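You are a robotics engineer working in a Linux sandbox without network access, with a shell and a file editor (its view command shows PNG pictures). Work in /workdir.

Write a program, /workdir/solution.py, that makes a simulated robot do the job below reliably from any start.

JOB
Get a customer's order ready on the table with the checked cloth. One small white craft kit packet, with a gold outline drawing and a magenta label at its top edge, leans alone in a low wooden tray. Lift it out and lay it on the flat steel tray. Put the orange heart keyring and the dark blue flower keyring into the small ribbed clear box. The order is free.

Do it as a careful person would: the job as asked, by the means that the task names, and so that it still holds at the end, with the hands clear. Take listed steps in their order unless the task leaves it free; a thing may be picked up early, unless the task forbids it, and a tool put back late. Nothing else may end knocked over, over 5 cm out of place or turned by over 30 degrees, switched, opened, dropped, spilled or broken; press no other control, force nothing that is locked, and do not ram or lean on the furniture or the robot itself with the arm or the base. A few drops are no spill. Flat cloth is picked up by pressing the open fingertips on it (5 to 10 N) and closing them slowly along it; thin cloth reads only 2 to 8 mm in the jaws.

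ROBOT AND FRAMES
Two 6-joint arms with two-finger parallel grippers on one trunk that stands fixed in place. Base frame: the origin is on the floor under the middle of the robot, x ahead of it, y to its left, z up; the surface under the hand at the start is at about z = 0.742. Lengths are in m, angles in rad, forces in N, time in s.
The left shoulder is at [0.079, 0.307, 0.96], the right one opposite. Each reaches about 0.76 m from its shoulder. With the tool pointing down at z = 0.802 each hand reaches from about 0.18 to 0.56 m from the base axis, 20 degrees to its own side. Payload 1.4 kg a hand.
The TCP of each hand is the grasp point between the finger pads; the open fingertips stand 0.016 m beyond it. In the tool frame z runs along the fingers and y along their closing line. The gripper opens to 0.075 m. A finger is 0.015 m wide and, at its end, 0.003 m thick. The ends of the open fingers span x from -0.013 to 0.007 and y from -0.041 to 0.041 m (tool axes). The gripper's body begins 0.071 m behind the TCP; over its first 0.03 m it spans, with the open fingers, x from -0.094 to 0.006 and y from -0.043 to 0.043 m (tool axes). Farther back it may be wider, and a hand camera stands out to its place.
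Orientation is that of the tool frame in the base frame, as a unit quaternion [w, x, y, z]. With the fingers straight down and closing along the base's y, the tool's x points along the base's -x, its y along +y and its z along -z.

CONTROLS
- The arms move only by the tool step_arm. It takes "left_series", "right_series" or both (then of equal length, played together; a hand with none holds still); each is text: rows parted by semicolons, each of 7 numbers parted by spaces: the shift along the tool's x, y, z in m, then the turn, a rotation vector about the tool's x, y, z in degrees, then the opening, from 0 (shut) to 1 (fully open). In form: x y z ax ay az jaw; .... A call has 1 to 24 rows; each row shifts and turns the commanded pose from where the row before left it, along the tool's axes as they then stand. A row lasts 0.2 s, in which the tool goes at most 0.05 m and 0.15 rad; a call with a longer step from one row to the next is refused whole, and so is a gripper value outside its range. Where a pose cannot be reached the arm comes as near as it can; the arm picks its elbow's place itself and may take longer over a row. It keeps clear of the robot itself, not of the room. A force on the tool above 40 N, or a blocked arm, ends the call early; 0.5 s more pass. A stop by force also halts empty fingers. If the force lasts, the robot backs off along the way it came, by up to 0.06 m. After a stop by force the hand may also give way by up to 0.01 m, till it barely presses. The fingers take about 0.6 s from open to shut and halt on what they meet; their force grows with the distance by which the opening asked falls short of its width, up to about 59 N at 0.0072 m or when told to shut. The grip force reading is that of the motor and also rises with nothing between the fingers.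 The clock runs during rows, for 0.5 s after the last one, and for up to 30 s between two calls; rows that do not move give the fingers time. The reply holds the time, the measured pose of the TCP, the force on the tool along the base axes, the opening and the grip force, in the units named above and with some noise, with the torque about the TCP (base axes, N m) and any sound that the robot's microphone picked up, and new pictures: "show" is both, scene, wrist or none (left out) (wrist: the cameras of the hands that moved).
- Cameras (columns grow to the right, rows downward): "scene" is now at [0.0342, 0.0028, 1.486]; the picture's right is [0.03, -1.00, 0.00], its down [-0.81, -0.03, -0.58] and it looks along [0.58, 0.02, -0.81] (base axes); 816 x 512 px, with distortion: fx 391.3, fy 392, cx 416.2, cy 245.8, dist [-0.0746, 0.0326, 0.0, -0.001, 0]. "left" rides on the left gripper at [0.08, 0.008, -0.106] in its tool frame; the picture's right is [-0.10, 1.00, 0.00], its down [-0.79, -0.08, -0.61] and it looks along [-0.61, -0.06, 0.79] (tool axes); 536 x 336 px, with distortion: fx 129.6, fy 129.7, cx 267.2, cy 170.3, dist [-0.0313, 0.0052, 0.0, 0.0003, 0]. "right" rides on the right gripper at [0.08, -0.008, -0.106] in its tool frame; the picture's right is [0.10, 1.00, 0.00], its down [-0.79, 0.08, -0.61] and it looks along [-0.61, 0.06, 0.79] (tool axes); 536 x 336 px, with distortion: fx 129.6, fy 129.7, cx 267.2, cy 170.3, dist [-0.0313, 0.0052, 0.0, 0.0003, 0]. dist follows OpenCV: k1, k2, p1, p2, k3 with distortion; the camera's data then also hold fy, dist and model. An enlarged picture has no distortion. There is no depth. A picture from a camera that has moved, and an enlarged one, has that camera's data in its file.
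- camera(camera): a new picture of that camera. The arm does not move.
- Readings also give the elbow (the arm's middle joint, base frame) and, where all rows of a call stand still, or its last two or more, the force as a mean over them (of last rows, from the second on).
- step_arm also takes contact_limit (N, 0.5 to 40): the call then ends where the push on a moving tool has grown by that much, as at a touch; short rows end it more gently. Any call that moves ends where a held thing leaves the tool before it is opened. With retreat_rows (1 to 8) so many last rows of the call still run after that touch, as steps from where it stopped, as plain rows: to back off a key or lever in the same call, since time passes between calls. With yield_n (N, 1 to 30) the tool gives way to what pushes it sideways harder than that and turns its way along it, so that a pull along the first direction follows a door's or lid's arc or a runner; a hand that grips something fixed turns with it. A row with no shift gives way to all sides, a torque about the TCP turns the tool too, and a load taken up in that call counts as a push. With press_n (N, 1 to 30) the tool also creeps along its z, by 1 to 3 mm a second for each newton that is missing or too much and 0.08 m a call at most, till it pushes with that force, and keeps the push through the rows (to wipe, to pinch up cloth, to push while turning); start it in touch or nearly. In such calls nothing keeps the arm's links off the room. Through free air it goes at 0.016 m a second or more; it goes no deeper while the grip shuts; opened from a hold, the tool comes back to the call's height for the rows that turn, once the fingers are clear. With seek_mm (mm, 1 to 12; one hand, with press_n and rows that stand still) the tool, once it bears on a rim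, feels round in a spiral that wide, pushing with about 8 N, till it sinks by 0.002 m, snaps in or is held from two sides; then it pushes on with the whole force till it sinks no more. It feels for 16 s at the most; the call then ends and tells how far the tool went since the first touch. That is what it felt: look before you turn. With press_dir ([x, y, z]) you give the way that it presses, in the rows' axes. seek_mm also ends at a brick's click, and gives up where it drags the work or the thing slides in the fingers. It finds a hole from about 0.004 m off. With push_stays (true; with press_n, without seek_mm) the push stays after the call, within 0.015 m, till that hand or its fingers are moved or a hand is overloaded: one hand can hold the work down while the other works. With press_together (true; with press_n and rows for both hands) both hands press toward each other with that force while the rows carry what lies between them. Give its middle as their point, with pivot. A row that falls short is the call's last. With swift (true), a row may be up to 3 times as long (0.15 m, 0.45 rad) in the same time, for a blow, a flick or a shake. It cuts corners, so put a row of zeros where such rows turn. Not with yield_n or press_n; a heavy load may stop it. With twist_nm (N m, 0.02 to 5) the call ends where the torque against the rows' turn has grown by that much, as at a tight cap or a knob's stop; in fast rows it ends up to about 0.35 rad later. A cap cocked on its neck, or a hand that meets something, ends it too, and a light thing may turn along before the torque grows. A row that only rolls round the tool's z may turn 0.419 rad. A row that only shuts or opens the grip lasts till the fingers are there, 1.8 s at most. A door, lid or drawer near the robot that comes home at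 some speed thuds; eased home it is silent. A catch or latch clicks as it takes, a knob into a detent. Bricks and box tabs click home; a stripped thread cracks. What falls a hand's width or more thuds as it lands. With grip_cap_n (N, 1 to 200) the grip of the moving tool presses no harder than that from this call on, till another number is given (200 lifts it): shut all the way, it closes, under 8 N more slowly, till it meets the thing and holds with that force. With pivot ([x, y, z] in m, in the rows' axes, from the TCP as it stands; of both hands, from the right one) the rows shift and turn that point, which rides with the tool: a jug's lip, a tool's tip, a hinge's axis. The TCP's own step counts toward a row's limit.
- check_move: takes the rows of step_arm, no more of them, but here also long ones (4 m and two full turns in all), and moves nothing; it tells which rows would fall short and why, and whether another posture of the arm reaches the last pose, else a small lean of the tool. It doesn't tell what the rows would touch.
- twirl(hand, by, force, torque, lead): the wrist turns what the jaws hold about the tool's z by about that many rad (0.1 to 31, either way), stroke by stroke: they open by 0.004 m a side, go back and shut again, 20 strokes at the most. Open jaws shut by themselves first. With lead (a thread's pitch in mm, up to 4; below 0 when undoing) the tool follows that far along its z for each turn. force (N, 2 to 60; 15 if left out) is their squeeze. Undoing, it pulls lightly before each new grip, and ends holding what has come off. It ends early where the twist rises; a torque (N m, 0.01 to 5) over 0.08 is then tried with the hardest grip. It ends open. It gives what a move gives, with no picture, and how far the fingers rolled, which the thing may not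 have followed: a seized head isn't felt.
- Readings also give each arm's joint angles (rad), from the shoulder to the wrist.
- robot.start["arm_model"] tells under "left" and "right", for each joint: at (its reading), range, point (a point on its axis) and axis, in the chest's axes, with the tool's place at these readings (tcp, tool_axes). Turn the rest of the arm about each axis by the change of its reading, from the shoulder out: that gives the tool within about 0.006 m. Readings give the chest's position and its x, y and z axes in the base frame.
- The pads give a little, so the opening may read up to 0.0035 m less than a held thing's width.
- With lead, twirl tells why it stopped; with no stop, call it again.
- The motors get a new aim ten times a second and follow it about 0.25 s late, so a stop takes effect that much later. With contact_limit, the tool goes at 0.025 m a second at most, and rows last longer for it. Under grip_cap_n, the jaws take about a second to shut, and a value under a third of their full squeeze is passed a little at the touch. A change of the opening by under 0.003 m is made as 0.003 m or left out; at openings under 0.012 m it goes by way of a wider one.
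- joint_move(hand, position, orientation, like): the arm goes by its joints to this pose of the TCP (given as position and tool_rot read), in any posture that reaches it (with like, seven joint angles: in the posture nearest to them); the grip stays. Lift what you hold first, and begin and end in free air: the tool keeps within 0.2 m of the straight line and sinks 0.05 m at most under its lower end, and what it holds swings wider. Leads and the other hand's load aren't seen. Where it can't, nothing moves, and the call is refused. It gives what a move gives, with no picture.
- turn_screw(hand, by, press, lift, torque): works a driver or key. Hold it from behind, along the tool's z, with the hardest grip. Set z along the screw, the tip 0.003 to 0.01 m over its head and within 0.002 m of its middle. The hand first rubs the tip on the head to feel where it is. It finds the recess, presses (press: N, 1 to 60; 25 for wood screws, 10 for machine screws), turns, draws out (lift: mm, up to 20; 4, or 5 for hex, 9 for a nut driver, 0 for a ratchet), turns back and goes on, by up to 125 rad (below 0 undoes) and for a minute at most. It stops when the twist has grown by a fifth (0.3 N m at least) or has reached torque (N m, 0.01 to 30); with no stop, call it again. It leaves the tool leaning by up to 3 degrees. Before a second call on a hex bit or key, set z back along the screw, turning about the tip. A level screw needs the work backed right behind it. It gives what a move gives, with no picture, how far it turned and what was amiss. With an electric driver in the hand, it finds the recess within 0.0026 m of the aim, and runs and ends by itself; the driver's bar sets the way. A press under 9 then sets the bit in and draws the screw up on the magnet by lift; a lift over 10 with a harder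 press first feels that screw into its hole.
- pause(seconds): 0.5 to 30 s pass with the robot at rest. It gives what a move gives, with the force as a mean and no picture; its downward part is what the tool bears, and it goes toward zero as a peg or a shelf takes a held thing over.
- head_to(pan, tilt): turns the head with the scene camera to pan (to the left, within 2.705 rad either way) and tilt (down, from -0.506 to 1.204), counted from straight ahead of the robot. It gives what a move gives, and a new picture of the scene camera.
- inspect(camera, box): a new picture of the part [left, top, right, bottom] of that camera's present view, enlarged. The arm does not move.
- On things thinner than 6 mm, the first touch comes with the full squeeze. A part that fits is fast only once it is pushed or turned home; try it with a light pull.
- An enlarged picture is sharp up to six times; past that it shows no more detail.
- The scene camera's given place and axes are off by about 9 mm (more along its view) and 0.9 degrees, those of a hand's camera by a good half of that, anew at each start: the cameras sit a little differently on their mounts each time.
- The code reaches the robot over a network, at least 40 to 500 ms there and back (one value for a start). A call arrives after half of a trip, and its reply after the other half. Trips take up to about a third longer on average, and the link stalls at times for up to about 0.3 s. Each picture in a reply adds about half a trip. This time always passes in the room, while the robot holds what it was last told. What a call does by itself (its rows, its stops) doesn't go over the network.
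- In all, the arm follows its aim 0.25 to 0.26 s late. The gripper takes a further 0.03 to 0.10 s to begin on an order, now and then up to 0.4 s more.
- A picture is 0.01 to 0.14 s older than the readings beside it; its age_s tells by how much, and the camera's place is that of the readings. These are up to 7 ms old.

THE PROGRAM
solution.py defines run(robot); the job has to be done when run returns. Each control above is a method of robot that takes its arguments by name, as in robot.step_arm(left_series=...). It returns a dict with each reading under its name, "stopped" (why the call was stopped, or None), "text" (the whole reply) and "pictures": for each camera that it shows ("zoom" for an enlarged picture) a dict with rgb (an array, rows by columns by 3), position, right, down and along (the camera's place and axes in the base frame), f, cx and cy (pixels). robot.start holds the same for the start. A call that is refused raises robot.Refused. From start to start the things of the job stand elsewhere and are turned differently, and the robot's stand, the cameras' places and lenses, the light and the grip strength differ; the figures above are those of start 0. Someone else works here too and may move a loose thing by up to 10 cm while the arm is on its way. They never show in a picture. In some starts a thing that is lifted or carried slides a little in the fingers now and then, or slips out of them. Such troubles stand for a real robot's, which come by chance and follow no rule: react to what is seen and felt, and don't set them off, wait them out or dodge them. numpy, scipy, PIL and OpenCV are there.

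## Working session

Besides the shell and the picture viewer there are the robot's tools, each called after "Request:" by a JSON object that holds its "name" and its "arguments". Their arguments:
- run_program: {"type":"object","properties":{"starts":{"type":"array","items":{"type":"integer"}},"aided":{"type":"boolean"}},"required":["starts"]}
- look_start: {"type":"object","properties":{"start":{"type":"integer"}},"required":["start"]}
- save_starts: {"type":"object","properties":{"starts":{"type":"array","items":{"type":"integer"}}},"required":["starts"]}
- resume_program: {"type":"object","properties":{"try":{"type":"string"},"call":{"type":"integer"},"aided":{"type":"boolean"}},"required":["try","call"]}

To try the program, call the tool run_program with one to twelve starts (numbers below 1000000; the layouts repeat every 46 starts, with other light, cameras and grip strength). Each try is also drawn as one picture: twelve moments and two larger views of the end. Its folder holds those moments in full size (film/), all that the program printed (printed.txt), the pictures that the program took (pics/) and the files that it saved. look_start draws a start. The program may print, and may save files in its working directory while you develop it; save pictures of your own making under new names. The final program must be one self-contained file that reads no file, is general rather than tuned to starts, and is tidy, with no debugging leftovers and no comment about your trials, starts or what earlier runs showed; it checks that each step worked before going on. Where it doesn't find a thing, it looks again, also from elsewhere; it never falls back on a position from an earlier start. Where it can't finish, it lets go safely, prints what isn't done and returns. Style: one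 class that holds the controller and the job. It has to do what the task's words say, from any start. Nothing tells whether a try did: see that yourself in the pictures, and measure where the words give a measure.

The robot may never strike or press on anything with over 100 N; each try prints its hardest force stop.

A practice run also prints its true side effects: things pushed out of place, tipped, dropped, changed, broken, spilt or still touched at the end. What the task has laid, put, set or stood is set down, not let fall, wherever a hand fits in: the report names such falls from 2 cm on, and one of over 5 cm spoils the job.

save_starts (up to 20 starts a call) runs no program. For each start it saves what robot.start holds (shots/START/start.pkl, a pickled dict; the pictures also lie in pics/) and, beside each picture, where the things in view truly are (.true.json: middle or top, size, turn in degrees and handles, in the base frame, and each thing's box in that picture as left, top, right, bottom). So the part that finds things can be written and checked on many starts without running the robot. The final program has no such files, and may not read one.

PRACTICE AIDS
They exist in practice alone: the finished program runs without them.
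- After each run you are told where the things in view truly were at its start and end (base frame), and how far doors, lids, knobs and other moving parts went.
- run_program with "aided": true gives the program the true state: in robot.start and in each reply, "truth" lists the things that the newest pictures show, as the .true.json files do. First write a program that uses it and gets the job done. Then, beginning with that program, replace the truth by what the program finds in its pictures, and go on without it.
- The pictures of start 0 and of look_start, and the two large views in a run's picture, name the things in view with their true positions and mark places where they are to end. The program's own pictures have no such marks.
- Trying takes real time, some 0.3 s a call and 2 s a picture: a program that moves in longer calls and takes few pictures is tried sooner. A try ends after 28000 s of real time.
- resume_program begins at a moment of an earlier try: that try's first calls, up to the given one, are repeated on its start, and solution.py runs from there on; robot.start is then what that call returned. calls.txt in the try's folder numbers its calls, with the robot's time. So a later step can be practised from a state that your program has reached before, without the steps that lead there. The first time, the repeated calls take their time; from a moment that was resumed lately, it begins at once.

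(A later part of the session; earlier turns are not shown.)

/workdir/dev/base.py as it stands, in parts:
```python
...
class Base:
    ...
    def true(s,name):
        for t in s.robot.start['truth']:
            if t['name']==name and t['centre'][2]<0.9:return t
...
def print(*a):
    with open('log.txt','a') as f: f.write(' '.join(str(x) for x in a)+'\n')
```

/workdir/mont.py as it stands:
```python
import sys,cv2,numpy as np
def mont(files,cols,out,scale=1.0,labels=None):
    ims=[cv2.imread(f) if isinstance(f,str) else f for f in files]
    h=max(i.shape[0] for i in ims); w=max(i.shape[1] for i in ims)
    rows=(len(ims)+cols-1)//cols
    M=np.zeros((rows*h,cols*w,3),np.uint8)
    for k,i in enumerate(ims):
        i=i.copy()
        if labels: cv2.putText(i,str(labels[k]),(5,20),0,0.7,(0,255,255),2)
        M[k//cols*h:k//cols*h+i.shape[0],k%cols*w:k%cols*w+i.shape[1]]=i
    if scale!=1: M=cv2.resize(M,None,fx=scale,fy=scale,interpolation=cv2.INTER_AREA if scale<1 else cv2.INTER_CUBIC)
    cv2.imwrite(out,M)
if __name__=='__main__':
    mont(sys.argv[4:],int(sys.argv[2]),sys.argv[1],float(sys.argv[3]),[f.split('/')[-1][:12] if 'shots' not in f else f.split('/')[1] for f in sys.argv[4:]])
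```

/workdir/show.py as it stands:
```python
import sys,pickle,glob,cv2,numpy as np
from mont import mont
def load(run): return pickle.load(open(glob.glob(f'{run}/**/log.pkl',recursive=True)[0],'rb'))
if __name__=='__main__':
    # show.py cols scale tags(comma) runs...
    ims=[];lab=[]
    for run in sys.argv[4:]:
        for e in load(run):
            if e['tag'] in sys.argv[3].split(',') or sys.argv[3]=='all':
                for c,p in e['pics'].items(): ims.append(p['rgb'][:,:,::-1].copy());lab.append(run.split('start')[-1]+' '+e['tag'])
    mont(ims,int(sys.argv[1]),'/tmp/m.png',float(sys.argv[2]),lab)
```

```bash
cd /workdir && cat src/b_find.py && cat lib.py
```

```text
# ---------------------------------------------------------------- the tray and the box

def line_depths(view, phase, centre, half):
    """Points on the cloth's lines and how bright each is beside its borders: 0 black, 1 not there."""
    points, ratios = [], []
    for axis in (0, 1):
        lines = np.arange(np.ceil((centre[axis] - half - phase[axis]) / CHECK),
                          (centre[axis] + half - phase[axis]) / CHECK) * CHECK + phase[axis]
        along = centre[1 - axis] + np.arange(-half, half, 0.0015)
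        along = along[np.abs(wrap(along - phase[1 - axis], CHECK)) > 0.003]
        spots = np.full((len(lines) * len(along), 1, 3), TABLE)
        spots[:, 0, axis], spots[:, 0, 1 - axis] = np.repeat(lines, len(along)), np.tile(along, len(lines))
        across = np.array([-6, -5, -1, -0.5, 0, 0.5, 1, 5, 6])[:, None] * np.eye(3)[axis] / 1000
        colours, inside = sample(view, spots + across)
        grey = colours.mean(2)
        border = np.minimum(grey[:, :2].mean(1), grey[:, -2:].mean(1))
        points.append(spots[inside.all(1), 0])
        ratios.append(((grey[:, 2:-2].min(1) + 1) / (border + 1))[inside.all(1)])
    return np.concatenate(points), np.concatenate(ratios)


def outside(places, size, camera, points):
    """How far the sight lines to points on the table pass outside a block at each (x, y, yaw)."""
    half_ray = (camera - points)[:, :2] * size[2] / (camera[2] - TABLE) / 2
    cos, sin = np.cos(places[:, 2:]), np.sin(places[:, 2:])
    dx, dy = points[:, 0] + half_ray[:, 0] - places[:, :1], points[:, 1] + half_ray[:, 1] - places[:, 1:2]
    x, y = cos * dx + sin * dy, cos * dy - sin * dx
    rx, ry = cos * half_ray[:, 0] + sin * half_ray[:, 1], cos * half_ray[:, 1] - sin * half_ray[:, 0]
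    sideways = (np.abs(x * ry - y * rx) - size[0] * np.abs(ry) - size[1] * np.abs(rx)) / (np.hypot(rx, ry) + 1e-9)
    return np.maximum(np.maximum(np.abs(x) - size[0] - np.abs(rx), np.abs(y) - size[1] - np.abs(ry)), sideways)


def block_score(size, camera, points, within, around, band):
    """Scores places of a block by the marks of the points that it hides and of those next to it."""
    def score(places):
        gap = outside(places, size, camera, points)
        hidden = np.clip(0.5 - gap / 0.002, 0, 1)
        return hidden @ within + ((1 - hidden) * np.clip(1 - gap / band, 0, 1)) @ around
    return score


def find_tray(view, phase, centre, reach):
    """The steel tray as (x, y, yaw): the block of its size at which the cloth's lines end."""
    points, ratios = line_depths(view, phase, centre, reach + 0.2)
    clear = 1.0 * (ratios < 0.5)
    spots, ones = points[ratios < 0.5], np.ones(int(clear.sum()))
    rough = block_score(TRAY, view.p, spots[::3], -ones[::3], ones[::3], 0.025)
    place, _ = grid_search(rough, [*centre[:2], 0], [reach, reach, 0.5], [0.008, 0.008, 0.1])
    fine = block_score(TRAY, view.p, spots, -ones, ones, 0.010)
    place, _ = grid_search(fine, place, [0.012, 0.012, 0.08], [0.002, 0.002, 0.01])
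    gap = outside(place[None], TRAY, view.p, points)[0]
    bordered, crossed = clear[(gap > 0) & (gap < 0.012)], clear[gap < -0.012]
    return place if len(bordered) > 40 and bordered.mean() > 0.3 and crossed.mean() < 0.05 else None


def find_box(view, phase, centre, reach):
    """The clear box as (x, y, yaw): the block of its size through which the cloth's lines look pale."""
    points, ratios = line_depths(view, phase, centre, reach + 0.16)
    clear, pale = ratios < 0.5, (ratios >= 0.5) & (ratios < 0.93)
    within, around = np.select([clear, pale], [-2.0, 1.0], 0.2), 1.0 * clear
    rough = block_score(BOX, view.p, points[::4], within[::4], around[::4], 0.02)
    place, _ = grid_search(rough, [*centre[:2], 0], [reach, reach, 0.6], [0.008, 0.008, 0.3])
    fine = block_score(BOX, view.p, points, within, around, 0.008)
    place, _ = grid_search(fine, place, [0.009, 0.009, 0.78], [0.003, 0.003, 0.098])
    place, _ = grid_search(fine, place, [0.004, 0.004, 0.1], [0.001, 0.001, 0.02])
    gap = outside(place[None], BOX, view.p, points)[0]
    hidden, beside = gap < -0.002, (gap > 0.002) & (gap < 0.015)
    if hidden.sum() < 60 or beside.sum() < 30:
        return None
    return place if clear[hidden].mean() < 0.1 and pale[hidden].mean() > 0.3 and clear[beside].mean() > 0.4 else None


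# ---------------------------------------------------------------- the keyrings

Charm = namedtuple("Charm", "name hue saturation outline symmetry ring grips")
RING = 0.0105   # radius of a key ring
ROUND = np.linspace(0, 2 * np.pi, 120, endpoint=False)


def centred(outline):
    moments = cv2.moments(outline.astype(np.float32))
    return outline - np.array([moments["m10"], moments["m01"]]) / moments["m00"]


# Outlines lie about their centroids, with the ring on the x axis. Grips are the directions in
# which the jaws can close on two opposite sides, clear of the ring.
HEART = Charm("orange heart keyring", (8, 34), 0.6,
              centred(0.001375 * np.c_[13 * np.cos(ROUND) - 5 * np.cos(2 * ROUND) - 2 * np.cos(3 * ROUND)
                                       - np.cos(4 * ROUND), 16 * np.sin(ROUND) ** 3]),
              1, 0.0275, np.radians([90, 48, 132]))
FLOWER = Charm("dark blue flower keyring", (205, 245), 0.45,
               (0.0172 + 0.0032 * np.cos(5 * (ROUND + np.pi / 2)))[:, None] * np.c_[np.cos(ROUND), np.sin(ROUND)],
               5, 0.027, np.radians([90, 54, 126]))


def ring_contrast(view, charm, middle, yaw):
    """How plainly a wire ring shows where it would lie at this yaw."""
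    angles = yaw + np.linspace(-2.1, 2.1, 40)[:, None]
    radii = RING + np.arange(-7, 8) * 0.0005
    circle = np.stack([radii * np.cos(angles), radii * np.sin(angles), 0 * radii * angles], -1)
    best = 0
    for nudge in np.arange(-3, 4) * 0.0008:
        centre = np.r_[middle, TABLE + 0.003] + spin(yaw) @ [charm.ring, nudge, 0]
        grey = sample(view, centre + circle)[0].mean(2)
        bends = np.abs(grey[:, 4:-4] - (grey[:, :-8] + grey[:, 8:]) / 2).max(1) / (grey.mean(1) + 10)
        best = max(best, np.percentile(bends, 35))
    return best


def charm_blobs(view, charm, centre, half, step):
    """Points of a level patch, and the masks of the areas in it that have the keyring's colour."""
    points = patch(centre, half, TABLE + 0.004, step)
    colours, inside = sample(view, points)
    labels, count = ndimage.label(ndimage.binary_opening(hue_mask(colours, *charm.hue, charm.saturation) & inside))
    return points, [labels == k for k in 1 + np.argsort(-np.bincount(labels.ravel())[1:])[:6]] if count else []


def find_charm(view, charm, centre, half):
    """A keyring that lies flat, as (x, y, yaw of its ring); None unless all of its outline shows."""
    area = cv2.contourArea(charm.outline.astype(np.float32))
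    points, blobs = charm_blobs(view, charm, centre, half, 0.001)
    best, place = 0.72, None
    for blob in blobs:
        if not 0.75 * area < blob.sum() * 1e-6 < 1.7 * area:
            continue
        pixel = np.array(ndimage.center_of_mass(blob))
        for yaw in np.arange(0, 2 * np.pi / charm.symmetry, 0.04):
            shape = np.zeros(blob.shape, np.uint8)
            corners = (pixel + 1040 * charm.outline @ spin(yaw)[:2, :2].T)[:, ::-1]
            cv2.fillPoly(shape, [np.round(16 * corners).astype(np.int32)], 1, shift=4)
            overlap = np.count_nonzero(shape & blob) / np.count_nonzero(shape | blob)
            if overlap > best:
                best, place = overlap, np.r_[points[blob].mean(0)[:2], yaw]
    if place is not None:
        yaws = place[2] + np.arange(charm.symmetry) * 2 * np.pi / charm.symmetry
        place[2] = max(yaws, key=lambda yaw: ring_contrast(view, charm, place[:2], yaw))
    return place


# ---------------------------------------------------------------- the packet
# Its frame lies in the middle of its face: x across it, y down from the top edge, z out of the face.

LABEL = np.array([[0.0335, -0.1275, 0], [0.1186, -0.1275, 0], [0.1186, -0.072, 0], [0.0335, -0.072, 0]])
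BORDER = np.array([[-0.0667, -0.0717, 0], [0.0667, -0.0717, 0], [0.0667, 0.0879, 0], [-0.0667, 0.0879, 0]])


def side_points(corners, count):
    """Points along the sides of a quadrangle, and the outward direction at each."""
    sides = np.roll(corners, -1, 0) - corners
    points = corners[:, None] + np.linspace(0.06, 0.94, count)[:, None] * sides[:, None]
    outward = np.cross(sides, UP) / np.linalg.norm(sides, axis=1)[:, None]
    return points.reshape(-1, 3), np.repeat(outward, count, 0)


def track_packet(view, pose):
    """Draws a guess of the packet's pose onto its label and gold border; also the share of each found."""
    (label, label_out), (border, border_out) = side_points(LABEL, 12), side_points(BORDER, 28)
    points, outward = np.r_[label, border], np.r_[label_out, border_out]
    on_label = np.arange(len(points)) < len(label)
    for width in (0.012, 0.006, 0.003, 0.002):
        offsets = np.arange(-width - 0.002, width + 0.0021, 0.00025)
        local = points[:, None] + offsets[:, None] * outward[:, None]
        colours, inside = sample(view, pose.p + local @ pose.R.T)
        red, green, blue = np.moveaxis(ndimage.gaussian_filter1d(colours, 1.5, axis=1), 2, 0)
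        total = red + green + blue + 20
        magenta, gold = (np.minimum(red, blue) - green) / total, (green - blue) / total
        edge = np.where(magenta[:, 4:-12] - magenta[:, 12:-4] > 0.04, magenta[:, 6:-10] - magenta[:, 10:-6], 0)
        ridge = gold[:, 8:-8] - np.maximum(gold[:, :-16], gold[:, 16:])
        strength = np.where(on_label[:, None], edge, ridge) * inside.all(1)[:, None]
        found = strength.max(1) > 0.012
        if found.sum() < 20:
            return pose, 0.0, 0.0
        hits = pose.p + local[np.arange(len(points)), 8 + strength.argmax(1)] @ pose.R.T
        sight = (hits - view.p)[found]

        def misses(x):
            R, p = rot(x[:3]) @ pose.R, pose.p + x[3:]
            origin, direction = (view.p - p) @ R, sight @ R
            on_face = origin - direction * origin[2] / direction[:, 2:]
            return np.r_[1000 * ((on_face - points[found]) * outward[found]).sum(1), 3 * x[:3], 20 * x[3:]]

        fit = least_squares(misses, np.zeros(6), loss="cauchy", f_scale=150 * width, x_scale=[1, 1, 1, 0.1, 0.1, 0.1])
        pose = Pose(pose.p + fit.x[3:], rot(fit.x[:3]) @ pose.R)
    found[found] = np.abs(fit.fun[:-6]) < 0.8
    return pose, found[on_label].mean(), found[~on_label].mean()


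def label_outlines(view):
    """Convex outlines of the largest magenta areas in the picture."""
    mask = hue_mask(cv2.GaussianBlur(view.rgb, (0, 0), 1), 295, 343, 0.42).astype(np.uint8)
    contours = cv2.findContours(mask, cv2.RETR_EXTERNAL, cv2.CHAIN_APPROX_NONE)[0]
    hulls = sorted((cv2.convexHull(c) for c in contours), key=cv2.contourArea, reverse=True)
    return [hull for hull in hulls[:6] if cv2.contourArea(hull) > 60]


def find_packet(view, guesses=()):
    """The packet's pose, from the guesses and from every way that a magenta area can be its label."""
    guesses = list(guesses)
    for hull in label_outlines(view)[:3]:
        corners = cv2.approxPolyDP(hull, 0.03 * cv2.arcLength(hull, True), True)[::-1, 0].astype(float)
        for turn in range(4 if len(corners) == 4 else 0):
            _, turns, shifts, errors = cv2.solvePnPGeneric(LABEL, np.roll(corners, turn, 0), view.K, view.dist,
                                                           flags=cv2.SOLVEPNP_IPPE)
            guesses += [chain(view, Pose(t.ravel(), rot(r.ravel()))) for r, t in zip(turns, shifts)]
    facing = [g for g in guesses if g.R[:, 2] @ (view.p - g.p) > 0 and TABLE - 0.1 < g.p[2] < TABLE + 0.4]
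    fits = [fit for fit in (track_packet(view, g) for g in facing) if fit[1] > 0.25 and fit[2] > 0.3]
    return track_packet(view, max(fits, key=lambda fit: fit[1] + 2 * fit[2])[0])[0] if fits else None

exec(open('/workdir/src/a_geom.py').read());exec(open('/workdir/src/b_find.py').read())
import time,pickle
from show import load
from mont import mont
np.set_printoptions(precision=1,suppress=True,linewidth=220)
def truths(es): return {t['name']:t for e in es for t in (e['truth'] or []) if t['centre'][2]<.9 or 'bird' in t['name']}
def motion(a,b): return chain(Pose(b.p,b.R),inverse(a))
```

```bash
cd /workdir && cat dev/base.py && cat dev/exp4.py && cat t4.py && cat t5.py && cat ak.py && cat show.py mont.py
```

```text
import numpy as np, cv2, pickle
from scipy.spatial.transform import Rotation as Rot
np.set_printoptions(precision=4,suppress=True,linewidth=200)
IDX=[0,1,3,4,5,6]
def unit(v):
    v=np.asarray(v,float);return v/np.linalg.norm(v)
def rv(v): return Rot.from_rotvec(v).as_matrix()
def lg(R): return Rot.from_matrix(R).as_rotvec()
def frame(z,y):
    z=unit(z);y=np.asarray(y,float);y=unit(y-z*(y@z));return np.c_[np.cross(y,z),y,z]
def down(yaw=0,tilt=0):
    return rv([0,0,yaw])@rv([0,-tilt,0])@np.diag([-1.,1,-1])
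class Arm:
    def __init__(s,side,d):
        m=d['arm_model'][side]
        s.q0=np.array(m['at'])[IDX]; s.rng=np.array(m['range'])[IDX]
        c=np.array(d['chest position'])
        s.pt=np.array(m['point'])[IDX]+c; s.ax=np.array(m['axis'])[IDX]; s.ax/=np.linalg.norm(s.ax,axis=1)[:,None]
        s.p0=np.array(m['tcp'])+c; s.R0=Rot.from_matrix(np.array(m['tool_axes']).T).as_matrix()
    def fk(s,q,full=False):
        R=np.eye(3);t=np.zeros(3);P=[];A=[]
        rs=Rot.from_rotvec(s.ax*(q-s.q0)[:,None]).as_matrix()
        for i in range(6):
            P.append(R@s.pt[i]+t);A.append(R@s.ax[i]);r=rs[i]
            t=t+R@(s.pt[i]-r@s.pt[i]);R=R@r
        p=R@s.p0+t;Rt=R@s.R0
        return (p,Rt,np.array(P),np.array(A)) if full else (p,Rt)
    def ik(s,p,R,q=None,it=60):
        q=s.q0.copy() if q is None else np.array(q,float)
        for _ in range(it):
            pp,RR,P,A=s.fk(q,True)
            e=np.r_[p-pp,0.2*lg(R@RR.T)]
            if np.linalg.norm(e)<1e-5:break
            J=np.r_[np.cross(A,pp-P).T,0.2*A.T]
            dq=J.T@np.linalg.solve(J@J.T+1e-5*np.eye(6),e)
            dq*=min(1,0.4/np.abs(dq).max())
            q=np.clip(q+dq,s.rng[:,0]+0.02,s.rng[:,1]-0.02)
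        return q,np.linalg.norm(e)
class Base:
    def __init__(s,robot):
        s.robot=robot;s.r=robot.start;s.log=[];s.n=0
        import os
        d=robot.start if 'arm_model' in robot.start else None
        s.arm={h:Arm(h,d) for h in('left','right')}
        s.cmd={h:s.pose(h) for h in s.arm};s.jaw={h:1.0 for h in s.arm}
    def pose(s,h):
        w,x,y,z=s.r[h+'_tool_rot'];return np.array(s.r[h+'_position']),Rot.from_quat([x,y,z,w]).as_matrix()
    def q(s,h): return np.array(s.r[h+'_joint angles'])[IDX]
    def take(s,r,tag=''):
        if 'left_position' in r:s.r=r
        if r.get('pictures'): s.log.append(dict(tag=tag,r={k:v for k,v in s.r.items() if k not in('pictures','truth')},pics=r['pictures'],truth=r.get('truth'),cmd=dict(s.cmd)))
        return r
    def save(s): pickle.dump(s.log,open('log.pkl','wb'))
    def play(s,h,poses,jaw=None,**kw):
        if jaw is not None:s.jaw[h]=jaw
        for k in range(0,len(poses),24):
            p,R=s.cmd[h];rows=[]
            for pn,Rn in poses[k:k+24]:
                rows.append(' '.join('%.5f'%v for v in np.r_[R.T@(pn-p),np.degrees(lg(R.T@Rn)),s.jaw[h]]));p,R=pn,Rn
            r=s.take(s.robot.step_arm(**{h+'_series':';'.join(rows)},**kw));s.cmd[h]=(p,R)
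            if r['stopped'] or 'out of reach' in r['text']:
                print('STOP',r['stopped'] or r['text'][-200:]);s.cmd[h]=s.pose(h);return False
        return True
    def line(s,h,p,R=None,step=0.04,turn=0.12,**kw):
        p0,R0=s.cmd[h];R=R0 if R is None else R;p=np.asarray(p,float);w=lg(R0.T@R)
        n=max(1,int(np.ceil(max(np.linalg.norm(p-p0)/step,np.linalg.norm(w)/turn))))
        return s.play(h,[(p0+(p-p0)*k/n,R0@rv(w*k/n)) for k in range(1,n+1)],**kw)
    def joints(s,h,p,R,seed=None,**kw):
        a=s.arm[h];q0,_=a.ik(*s.cmd[h],s.q(h));q1,e=a.ik(np.asarray(p,float),R,q0 if seed is None else seed)
        if e>1e-3:print('IK short',e,q1)
        n=1
        while True:
            P=[s.cmd[h]]+[a.fk(q0+(q1-q0)*k/n) for k in range(1,n+1)]
            if all(np.linalg.norm(b[0]-c[0])<0.045 and np.linalg.norm(lg(b[1].T@c[1]))<0.135 for b,c in zip(P,P[1:])):break
            n+=1
        return s.play(h,P[1:],**kw)
    def grip(s,h,jaw,**kw): return s.play(h,[s.cmd[h]],jaw=jaw,**kw)
    def state(s,h,tag=''):
        p,R=s.pose(h);pc,Rc=s.cmd[h]
        print(tag,'t',s.r['time_s'],h,'p',p,'lag mm',np.round(1e3*(p-pc),1),'deg',np.round(np.degrees(lg(R@Rc.T)),1),'F',s.r[h+'_ft_force'],'open',s.r[h+'_opening'],s.r[h+'_finger_force'],'q',s.q(h))
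    def cam(s,c,tag=''): return s.take(s.robot.camera(camera=c),tag)['pictures'][c]
    def zoom(s,c,box,tag=''): return s.take(s.robot.inspect(camera=c,box=[int(v) for v in box]),tag)['pictures']['zoom']
    def project(s,c,P):
        Q=(np.atleast_2d(P)-c['position'])@np.c_[c['right'],c['down'],c['along']];x=Q[:,:2]/Q[:,2:]
        if 'dist' in c:
            r2=(x**2).sum(1,keepdims=True);x=x*(1+c['dist'][0]*r2+c['dist'][1]*r2*r2)
        return x*[c['f'],c.get('fy',c['f'])]+[c['cx'],c['cy']]
    def zoom_at(s,name,c,P,half,tag=''):
        u,v=s.project(c,P)[0];return s.zoom(name,[u-half*1.6,v-half,u+half*1.6,v+half],tag)
    def true(s,name):
        for t in s.robot.start['truth']:
            if t['name']==name and t['centre'][2]<0.9:return t
_LOG=[]
def print(*a):
    with open('log.txt','a') as f: f.write(' '.join(str(x) for x in a)+'\n')
def run(robot):
    s=Base(robot);h='left';r=np.radians
    T=np.array(s.true('bun tray')['centre'])*[1,1,0];O=T-[.5,0,0]
    c=s.take(robot.head_to(pan=0.25,tilt=0.95),'head')['pictures']['scene']
    def look(tag):
        s.zoom_at('scene',c,T+[0,.2,.83],70,tag)
        for t in s.log[-1]['truth']:
            if 'small' in t['name']:print(tag,t['name'],t['centre'],t['yaw'],t['tilt'])
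    look('before')
    s.jaw[h]=0
    s.joints(h,O+[.5,.28,.93],down(0,r(15)));s.cam(h,'over')
    s.line(h,O+[.51,.275,.83]);s.state(h)
    s.line(h,O+[.51,.275,.80],step=.01);s.state(h);look('touch')
    for k in range(7):
        s.line(h,s.cmd[h][0]+[0,-.01,.001]);s.state(h);look('push')
    s.line(h,s.cmd[h][0]+[0,.01,.08],step=.01);s.state(h);look('free')
    s.take(robot.pause(seconds=10));look('later');s.cam(h,'over')
    s.save()
from lib import *
def rd(r,h='right'):
    w,x,y,z=r[h+'_tool_rot'];return Pose(np.array(r[h+'_position']),Rotation.from_quat([x,y,z,w]).as_matrix())
for st in(0,3,7):
    L=load(f'runs/006_start{st}');A=arm_of(pickle.load(open(f'shots/{st}/start.pkl','rb')),'right');T=np.array(truths(L[:2])['bun tray']['centre'])
    v,ph=register(view_of(L[1]['pics']['zoom']),T+[.05,-.2,0],.22);C={}
    for k,e in enumerate(e for e in L if e['tag'] in('cal','tips')):
        P=rd(e['r']);v0=view_of(e['pics']['right']);q=np.array(e['r']['right_joint angles'])[JOINTS]
        c=np.array([np.clip(v0.p[0]+.05,T[0]-.05,T[0]+.02),np.clip(v0.p[1],T[1]-.3,T[1]-.2)])
        res=register(v0,c,.16,ph,P.p)
        if res and not(st==3 and k in(11,12)):C[k]=(q,chain(inverse(P),v0),res[0])
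    def err(x,k):
        q,cam,v=C[k];P=chain(forward(A,q+x[:6])[0],Pose(cam.p+x[9:12],rot(x[6:9])@cam.R))
        return np.r_[1e3*(v.p-P.p-x[12:15]),3*np.degrees(rotvec(v.R@P.R.T))]
    def fit(ks):return least_squares(lambda x:np.r_[np.ravel([err(x,k) for k in ks if k in C]),x[:6]/.05,x[6:9]/.01,x[9:12]/.006,x[12:14]/.01,x[14]/.004],np.zeros(15),loss='soft_l1').x
    xf=fit(C)
    for ks in(list(C),[1,6,7,13,14,17,18],[1,2,3,13,14,17],[2,3,6,7,14,17,18],[5,6,7,17,18]):
        x=fit(ks);tip=[1e3*(forward(A,C[k][0]+x[:6])[0].p+x[12:15]-forward(A,C[k][0]+xf[:6])[0].p-xf[12:15]) for k in C]
        print(st,len(ks),'cam',1e3*x[9:12],np.degrees(x[6:9]),'base',1e3*x[12:15],'maxres',np.abs([err(x,k)[:3] for k in C]).max(0),'tipdiff',np.abs(tip).max(0))
    print('true base',1e3*wrap(ph-T[:2]-0,CHECK))
from lib import *
from ak import aik
r=np.radians
def axes(h,t):return spin(h-np.pi/2)@rot([-t,0,0])
def at(point,local,h,t):R=axes(h,t);return Pose(np.array(point)-R@local,R)
def grip(u,b):return Pose(np.array([u,-.1275+.011,-.0035]),spin(b)@np.array([[1,0,0],[0,0,1],[0,-1,0.]]))
def pts(w):
    d=np.array([0,.02,.04,.06,.072]);sl=[-.005,-.023,-.041,-.064,-.094];th=[.003,.007,.012,.019,.024];o=[]
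    for a,s,t in zip(d,sl,th):o+=[[x,k*(w/2+y),.016-a] for x in np.linspace(.007,s,5) for k in(1,-1) for y in(0,t)]
    o+=[[x,y,z] for x in np.linspace(-.094,.007,6) for y in np.linspace(-.05,.05,5) for z in(-.063,-.095)]
    o+=[[.085+a,-.008+b,-.115+c] for a in(-.018,.018) for b in(-.018,.018) for c in(-.018,.018)]
    return np.array(o)
def clear(P,w):
    Q=P.p+pts(w)@P.R.T
    def blk(lo,hi):return np.linalg.norm(np.maximum(0,np.maximum(np.array(lo)-Q,Q-hi)),axis=1).min()
    return 1e3*np.array([blk([.37,.1125,0],[.65,.33,.807]),blk([.41,.1125,0],[.61,.125,.898]),blk([.349,-.1,0],[.353,.1,.76])])
ST=[(-.05,0),(-.05,.1),(0,0),(0,.1),(.05,0),(.05,.05),(.05,.1)]
def mg(P):return np.array([aik(P.p+[dx,dy,0],P.R)[1] for dx,dy in ST]).round()
for u,b,t in((.01,-10,15),(.01,-15,20),(-.01,-10,15),(.01,-5,12)):
    G=grip(u,r(b));TOP=np.array([0,-.1275,-.0035]);print('== u,b,t',u,b,t)
    H=chain(at([.52,.0875,.935],TOP,r(90),r(t)),G);print('grasp',mg(H),mg(shifted(H,-.045*H.R[:,2])),clear(H,.06))
    for c,h,tt in(([.515,.2,.96],90,10),([.485,.15,.96],60,10),([.47,.08,.955],30,12),([.475,-.005,.94],0,18)):
        H=chain(at(c,np.zeros(3),r(h),r(tt)),G);print('carry',h,mg(H),aik(*H)[0],H.p*1e3)
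    P=at([.6275,0,.76],[0,.1275,-.007],0,r(25));H=chain(P,G);print('lay',mg(H),clear(H,.007),aik(*H)[0])
    for bend in(b,0,10):
      for k in(0,.5,1):
        c=at([.6275,0,.76],[0,.1275,-.007],0,r(25-20.5*k));c=c.p+c.R@[u,-.1275,-.007]
        R=axes(0,r(25+25*k));H=Pose(c+R@[0,.011,.03],R@grip(u,r(b+(bend-b)*k)).R)
        if k or bend==b:print('low',bend,k,mg(H),clear(H,.06),H.p*1e3)
      H=shifted(H,[-.028,0,.004]);print('  back',mg(H),clear(H,.06))
import numpy as np
from scipy.spatial.transform import Rotation as Rot
np.set_printoptions(precision=0,suppress=True,linewidth=220)
r=np.radians
RNG=np.array([[-148,173],[-88,118],[2,175],[-88,88],[2,178],[-118,118.]])
def rv(v):return Rot.from_rotvec(v).as_matrix()
def aik(p,R,side=-1):
    w=p-.1664*R[:,2]-.044*R[:,0]-[.06,.3*side,.96];q1=np.arctan2(w[1],w[0]);Q=rv([0,0,-q1])@R;z=Q[:,2]
    s=np.arcsin(z[1]);P=np.arctan2(-z[2],z[0])
    M=(rv([0,P,0])@rv([0,0,s])).T@Q;q6=np.arctan2(M[2,1],M[1,1])
    a=np.hypot(w[0],w[1])-.02-.074*np.cos(P);h=w[2]+.074*np.sin(P);d=np.hypot(a,h);l1,l2=.264,np.hypot(.245,.06)
    c=(d*d-l1*l1-l2*l2)/2/l1/l2
    if abs(c)>1:return None,-(d-l1-l2)*1e3-100
    e=np.arccos(c);q2=np.arctan2(a,h)-np.arctan2(l2*np.sin(e),l1+l2*np.cos(e));q3=e+np.arctan2(.06,.245)
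    q=np.degrees([q1,q2,q3,P-q2-q3+np.pi/2,np.pi/2-s,q6]);m=np.minimum(q-RNG[:,0],RNG[:,1]-q);m[2]=min(m[2],np.degrees(e)-8)
    return q,m.min()
def pk(head,t):
    L=np.array([np.cos(head)*np.cos(t),np.sin(head)*np.cos(t),-np.sin(t)]);W=np.array([-np.sin(head),np.cos(head),0]);return L,W,np.cross(L,W)
def tool(L,W,b,flip=1):
    z=np.cos(b)*L+np.sin(b)*W;x=flip*(-np.sin(b)*L+np.cos(b)*W)
    return np.c_[x,np.cross(z,x),z]
if __name__=='__main__':
  from kin import Arm
  A=Arm('right');q=r([30,20,100,10,70,40.]);print(aik(*A.fk(q)))
  print('grasp')
  for flip in(1,-1):
   for t in(40,46):
    for b in(0,-10,-20,-30,-45):
      for u in(0,-.05):
        o=[]
        for dx in(-.05,0,.05):
            for dy in(0,.1):
                L,W,n=pk(r(90),r(t));p=np.array([.52+u+dx,.097+dy,.922]);q,m=aik(p,tool(L,W,r(b),flip));o.append(m)
                if dx==0 and dy==0:q0=q
        print(flip,t,b,u,np.array(o),q0)
import sys,pickle,glob,cv2,numpy as np
from mont import mont
def load(run): return pickle.load(open(glob.glob(f'{run}/**/log.pkl',recursive=True)[0],'rb'))
if __name__=='__main__':
    # show.py cols scale tags(comma) runs...
    ims=[];lab=[]
    for run in sys.argv[4:]:
        for e in load(run):
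            if e['tag'] in sys.argv[3].split(',') or sys.argv[3]=='all':
                for c,p in e['pics'].items(): ims.append(p['rgb'][:,:,::-1].copy());lab.append(run.split('start')[-1]+' '+e['tag'])
    mont(ims,int(sys.argv[1]),'/tmp/m.png',float(sys.argv[2]),lab)
import sys,cv2,numpy as np
def mont(files,cols,out,scale=1.0,labels=None):
    ims=[cv2.imread(f) if isinstance(f,str) else f for f in files]
    h=max(i.shape[0] for i in ims); w=max(i.shape[1] for i in ims)
    rows=(len(ims)+cols-1)//cols
    M=np.zeros((rows*h,cols*w,3),np.uint8)
    for k,i in enumerate(ims):
        i=i.copy()
        if labels: cv2.putText(i,str(labels[k]),(5,20),0,0.7,(0,255,255),2)
        M[k//cols*h:k//cols*h+i.shape[0],k%cols*w:k%cols*w+i.shape[1]]=i
    if scale!=1: M=cv2.resize(M,None,fx=scale,fy=scale,interpolation=cv2.INTER_AREA if scale<1 else cv2.INTER_CUBIC)
    cv2.imwrite(out,M)
if __name__=='__main__':
    mont(sys.argv[4:],int(sys.argv[2]),sys.argv[1],float(sys.argv[3]),[f.split('/')[-1][:12] if 'shots' not in f else f.split('/')[1] for f in sys.argv[4:]])
```

View /workdir/start0/pics/000_scene.png

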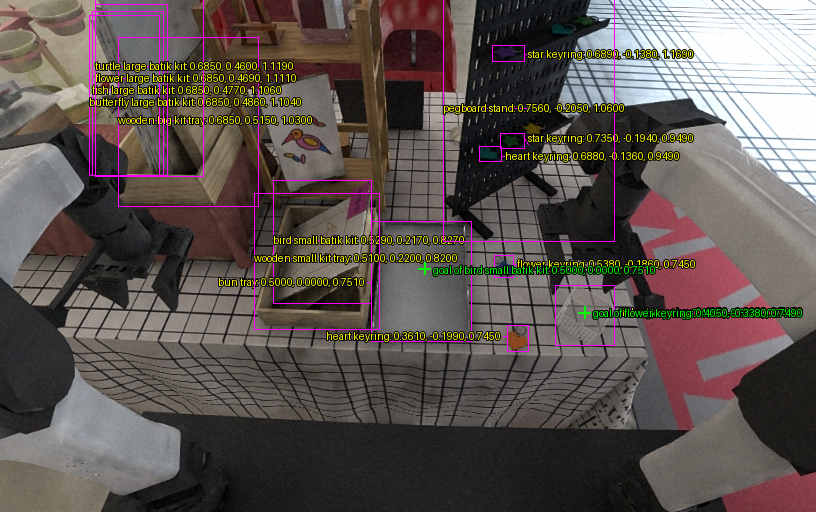

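```bash
cd /workdir && cat t1.py && cat > t6.py <<'EOF'
from lib import *
import json,glob
L=load('runs/006_start0')
for e in L[:6]:
    for c,p in e['pics'].items(): print(e['tag'],c,p['rgb'].shape,p['f'],p['cx'],p['cy'],p.keys())
rows=[]
for st in range(36):
    s=pickle.load(open(f'shots/{st}/start.pkl','rb'))
    tr=json.load(open(glob.glob(f'shots/{st}/pics/*scene.true.json')[0]))
    tr=tr if isinstance(tr,list) else tr.get('things',tr)
    T={t['name']:t for t in tr if t['centre'][2]<.9}
    c=np.array(T['bun tray']['centre'])
    f=lambda n:(np.r_[1e3*(np.array(T[n]['centre'])-c)[:2],T[n]['yaw']].round() if n in T else None)
    print(st,c[:2]*1e3,f('heart keyring'),f('flower keyring'),f('ribbed clear box'),np.round(1e3*np.array(s['left_position'])),np.round(1e3*np.array(s['right_position'])))
EOF
python3 t6.py
```

```text
from lib import *
for r in('004_start0','004_start1','004_start2','004_start13','004_start22','004_start7','006_start0','006_start3','006_start7'):
    L=load('runs/'+r);tr=truths(L[:4]);T=np.array(tr['bun tray']['centre'])
    v0=view_of(L[1]['pics']['zoom']);v,ph=register(v0,T+[.05,-.2,0],.22);M=motion(v0,v)
    full=carried(view_of(L[0]['pics']['scene']),M)
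    o=r[4:].ljust(8)
    def d(pl,nm,per,off=0,yo=0):
        if pl is None:return ' none'
        t=tr[nm];y=np.radians(t['yaw']);c=np.array(t['centre'][:2])-off*np.array([-np.sin(y),np.cos(y)])
        return ' %s'%np.r_[1e3*(pl[:2]-c),np.degrees(wrap(pl[2]-y-yo,per))]
    t0=time.time()
    o+=' H'+d(find_charm(v,HEART,[.47,-.15],.24),'heart keyring',2*np.pi,.009,np.pi/2)
    o+=' F'+d(find_charm(v,FLOWER,[.47,-.15],.24),'flower keyring',2*np.pi,.0115,np.pi/2);t1=time.time()
    o+=' B'+d(find_box(v,ph,[.47,-.22],.2),'ribbed clear box',np.pi/2);t2=time.time()
    o+=' T'+d(find_tray(full,ph,[.5,.03],.14),'bun tray',np.pi);t3=time.time()
    vp=carried(view_of([e for e in L if e['tag'] in('trays','packet')][0]['pics']['zoom']),M)
    P=find_packet(vp)
    o+=' P '+('none' if P is None else str(np.r_[1e3*(P.p+P.R@[.009,0,-.0035]-tr['bird small batik kit']['centre']),np.degrees(rotvec(P.R))])+str(np.round(track_packet(vp,P)[1:],2).tolist()))
    print(o,np.diff([t0,t1,t2,t3,time.time()]))
head scene (512, 816, 3) 391.3 416.2 245.8 dict_keys(['position', 'right', 'down', 'along', 'f', 'cx', 'cy', 'fy', 'dist', 'model', 'age_s', 'rgb'])
cloth zoom (510, 816, 3) 1308.9 202.5 254.2 dict_keys(['position', 'right', 'down', 'along', 'f', 'cx', 'cy', 'age_s', 'rgb'])
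packet zoom (510, 816, 3) 1623.1 932.8 211.6 dict_keys(['position', 'right', 'down', 'along', 'f', 'cx', 'cy', 'age_s', 'rgb'])
tips right (336, 536, 3) 129.6 267.2 170.3 dict_keys(['position', 'right', 'down', 'along', 'f', 'cx', 'cy', 'fy', 'dist', 'model', 'age_s', 'rgb'])
tipz zoom (332, 536, 3) 678.3 269.0 186.0 dict_keys(['position', 'right', 'down', 'along', 'f', 'cx', 'cy', 'age_s', 'rgb'])
tipz zoom (332, 536, 3) 678.3 269.0 186.0 dict_keys(['position', 'right', 'down', 'along', 'f', 'cx', 'cy', 'age_s', 'rgb'])
0 [500.   0.] [-139. -199. -116.] [  38. -186.  -65.] [ -95. -338. -125.] [292. 413. 981.] [ 319. -229. 1020.]
1 [500.   0.] [ -37. -143.   90.] [  34. -234. -102.] [-114. -346.  112.] [294. 416. 982.] [ 275. -188. 1028.]
2 [550.  50.] [-104. -221.  135.] [  10. -170.   73.] [ -15. -329. -120.] [279. 442. 982.] [ 275. -188. 1020.]
3 [550.  50.] [ -44. -201.  -55.] [  46. -252.  135.] [ -75. -320.  144.] [ 281.  436. 1002.] [ 290. -164.  984.]
4 [550.   0.] [ -87. -156. -121.] [  37. -259.   -3.] [ -74. -260.   86.] [287. 422. 982.] [ 293. -159.  983.]
5 [500.  50.] [ -79. -208.   19.] [  14. -186.  157.] [  25. -331.  161.] [280. 437. 984.] [ 288. -166.  983.]
6 [500.   0.] [-132. -153.   63.] [  42. -156.   -1.] [ -73. -254. -174.] [ 286.  429. 1023.] [ 334. -206.  983.]
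7 [550. 100.] [-104. -176.   86.] [  42. -138.  -99.] [ -97. -327.   99.] [260. 468. 981.] [ 308. -126.  984.]
8 [500.  50.] [ -58. -176. -149.] [  42. -243.  -49.] [-118. -348. -120.] [ 281.  433. 1004.] [ 337. -205.  983.]
9 [550.  50.] [ -68. -173.  168.] [  46. -142.  -76.] [ -15. -325.  106.] [272. 448. 962.] [ 309. -134.  987.]
10 [550.   0.] [-138. -175. -128.] [  31. -155.  166.] [  21. -332.  -26.] [288. 426. 981.] [ 332. -210.  984.]
11 [550. 100.] [ -94. -233.   37.] [  -5. -160. -130.] [ -10. -343.  -96.] [266. 460. 981.] [ 254.  -97. 1026.]
12 [550.   0.] [-108. -222.  -88.] [ -10. -188.  -75.] [  -3. -330.  177.] [290. 418. 981.] [ 306. -248.  983.]
13 [450.   0.] [-136. -272.  -22.] [  43. -198.   33.] [ -13. -333. -131.] [298. 400. 982.] [ 284. -273.  983.]
14 [550.   0.] [-124. -189. -107.] [  23. -149.  160.] [-100. -279.  -83.] [285. 426. 981.] [ 336. -206.  984.]
15 [500. 100.] [-111. -197.  -72.] [  28. -202. -108.] [ -32. -358.  109.] [266. 456. 982.] [ 292. -161.  984.]
16 [550.  50.] [-133. -204.   46.] [  27. -167. -107.] [ -47. -347.  -67.] [278. 439. 980.] [ 292. -162.  983.]
17 [450.   0.] [-133. -204. -160.] [  28. -184.  -17.] [ -25. -351.  117.] [297. 408. 981.] [ 338. -253. 1019.]
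18 [500.  50.] [-132. -183.   98.] [ -46. -157. -126.] [  15. -328.  -17.] [279. 444. 983.] [ 330. -217.  984.]
19 [500.  50.] [-121. -141.  100.] [  45. -328.  -33.] [-118. -278. -176.] [ 283.  435. 1004.] [ 295. -158. 1013.]
20 [500. 100.] [-131. -166.  -86.] [   9. -181.  -84.] [ -84. -334.  -26.] [ 261.  463. 1021.] [ 311. -122.  983.]
21 [550.  50.] [ -78. -179.   52.] [  50. -196.  -96.] [ -19. -332. -173.] [277. 442. 982.] [ 282. -177. 1026.]
22 [500.  50.] [-112. -321.   46.] [  53. -161. -158.] [  24. -263.  -80.] [ 282.  436. 1027.] [ 326. -222.  984.]
23 [500.   0.] [ -99. -239.  -11.] [ -50. -146.  114.] [  29. -316.  102.] [292. 417. 983.] [ 282. -177. 1022.]
24 [500.  50.] [-146. -204.  174.] [  39. -228.  -92.] [  18. -329.   90.] [280. 434. 980.] [ 319. -232.  984.]
25 [500.  50.] [-103. -150.   66.] [  36. -156. -161.] [  -4. -321.  -70.] [ 274.  447. 1006.] [ 331. -213.  983.]
26 [500. 100.] [ -88. -161.   83.] [  -2. -164.  148.] [  33. -320.   -5.] [ 261.  468. 1030.] [ 296. -151.  983.]
27 [450.  50.] [ -81. -181. -119.] [  24. -157.  155.] [ -67. -332.  113.] [281. 442. 982.] [ 296. -152.  983.]
28 [500.  50.] [-149. -165. -176.] [  13. -196.  -60.] [ -43. -353.   20.] [282. 440. 982.] [ 302. -139.  984.]
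29 [500.  50.] [ -89. -167. -167.] [  45. -196. -130.] [ -19. -322.   -1.] [277. 444. 983.] [ 292. -162. 1014.]
30 [500.   0.] [-134. -310.  156.] [   8. -206. -169.] [ -19. -328.  144.] [298. 404. 983.] [ 299. -254.  983.]
31 [550.  50.] [ -59. -177.   68.] [  25. -162. -176.] [ -34. -330. -147.] [ 276.  445. 1015.] [ 288. -167.  983.]
32 [500.   0.] [ -65. -170.  107.] [  20. -189.  -97.] [  -8. -306.   59.] [290. 421. 983.] [ 292. -162. 1024.]
33 [500.  50.] [ -34. -198.  124.] [  43. -286.   -1.] [ -88. -312.  -72.] [283. 430. 981.] [ 291. -164.  983.]
34 [500. 100.] [ -97. -205.  -73.] [  21. -160. -124.] [  25. -300. -119.] [ 262.  466. 1004.] [ 301. -142.  983.]
35 [500.  50.] [-134. -176.  136.] [  43. -256.  -88.] [ -84. -310.  174.] [282. 433. 987.] [ 337. -203.  983.]
```

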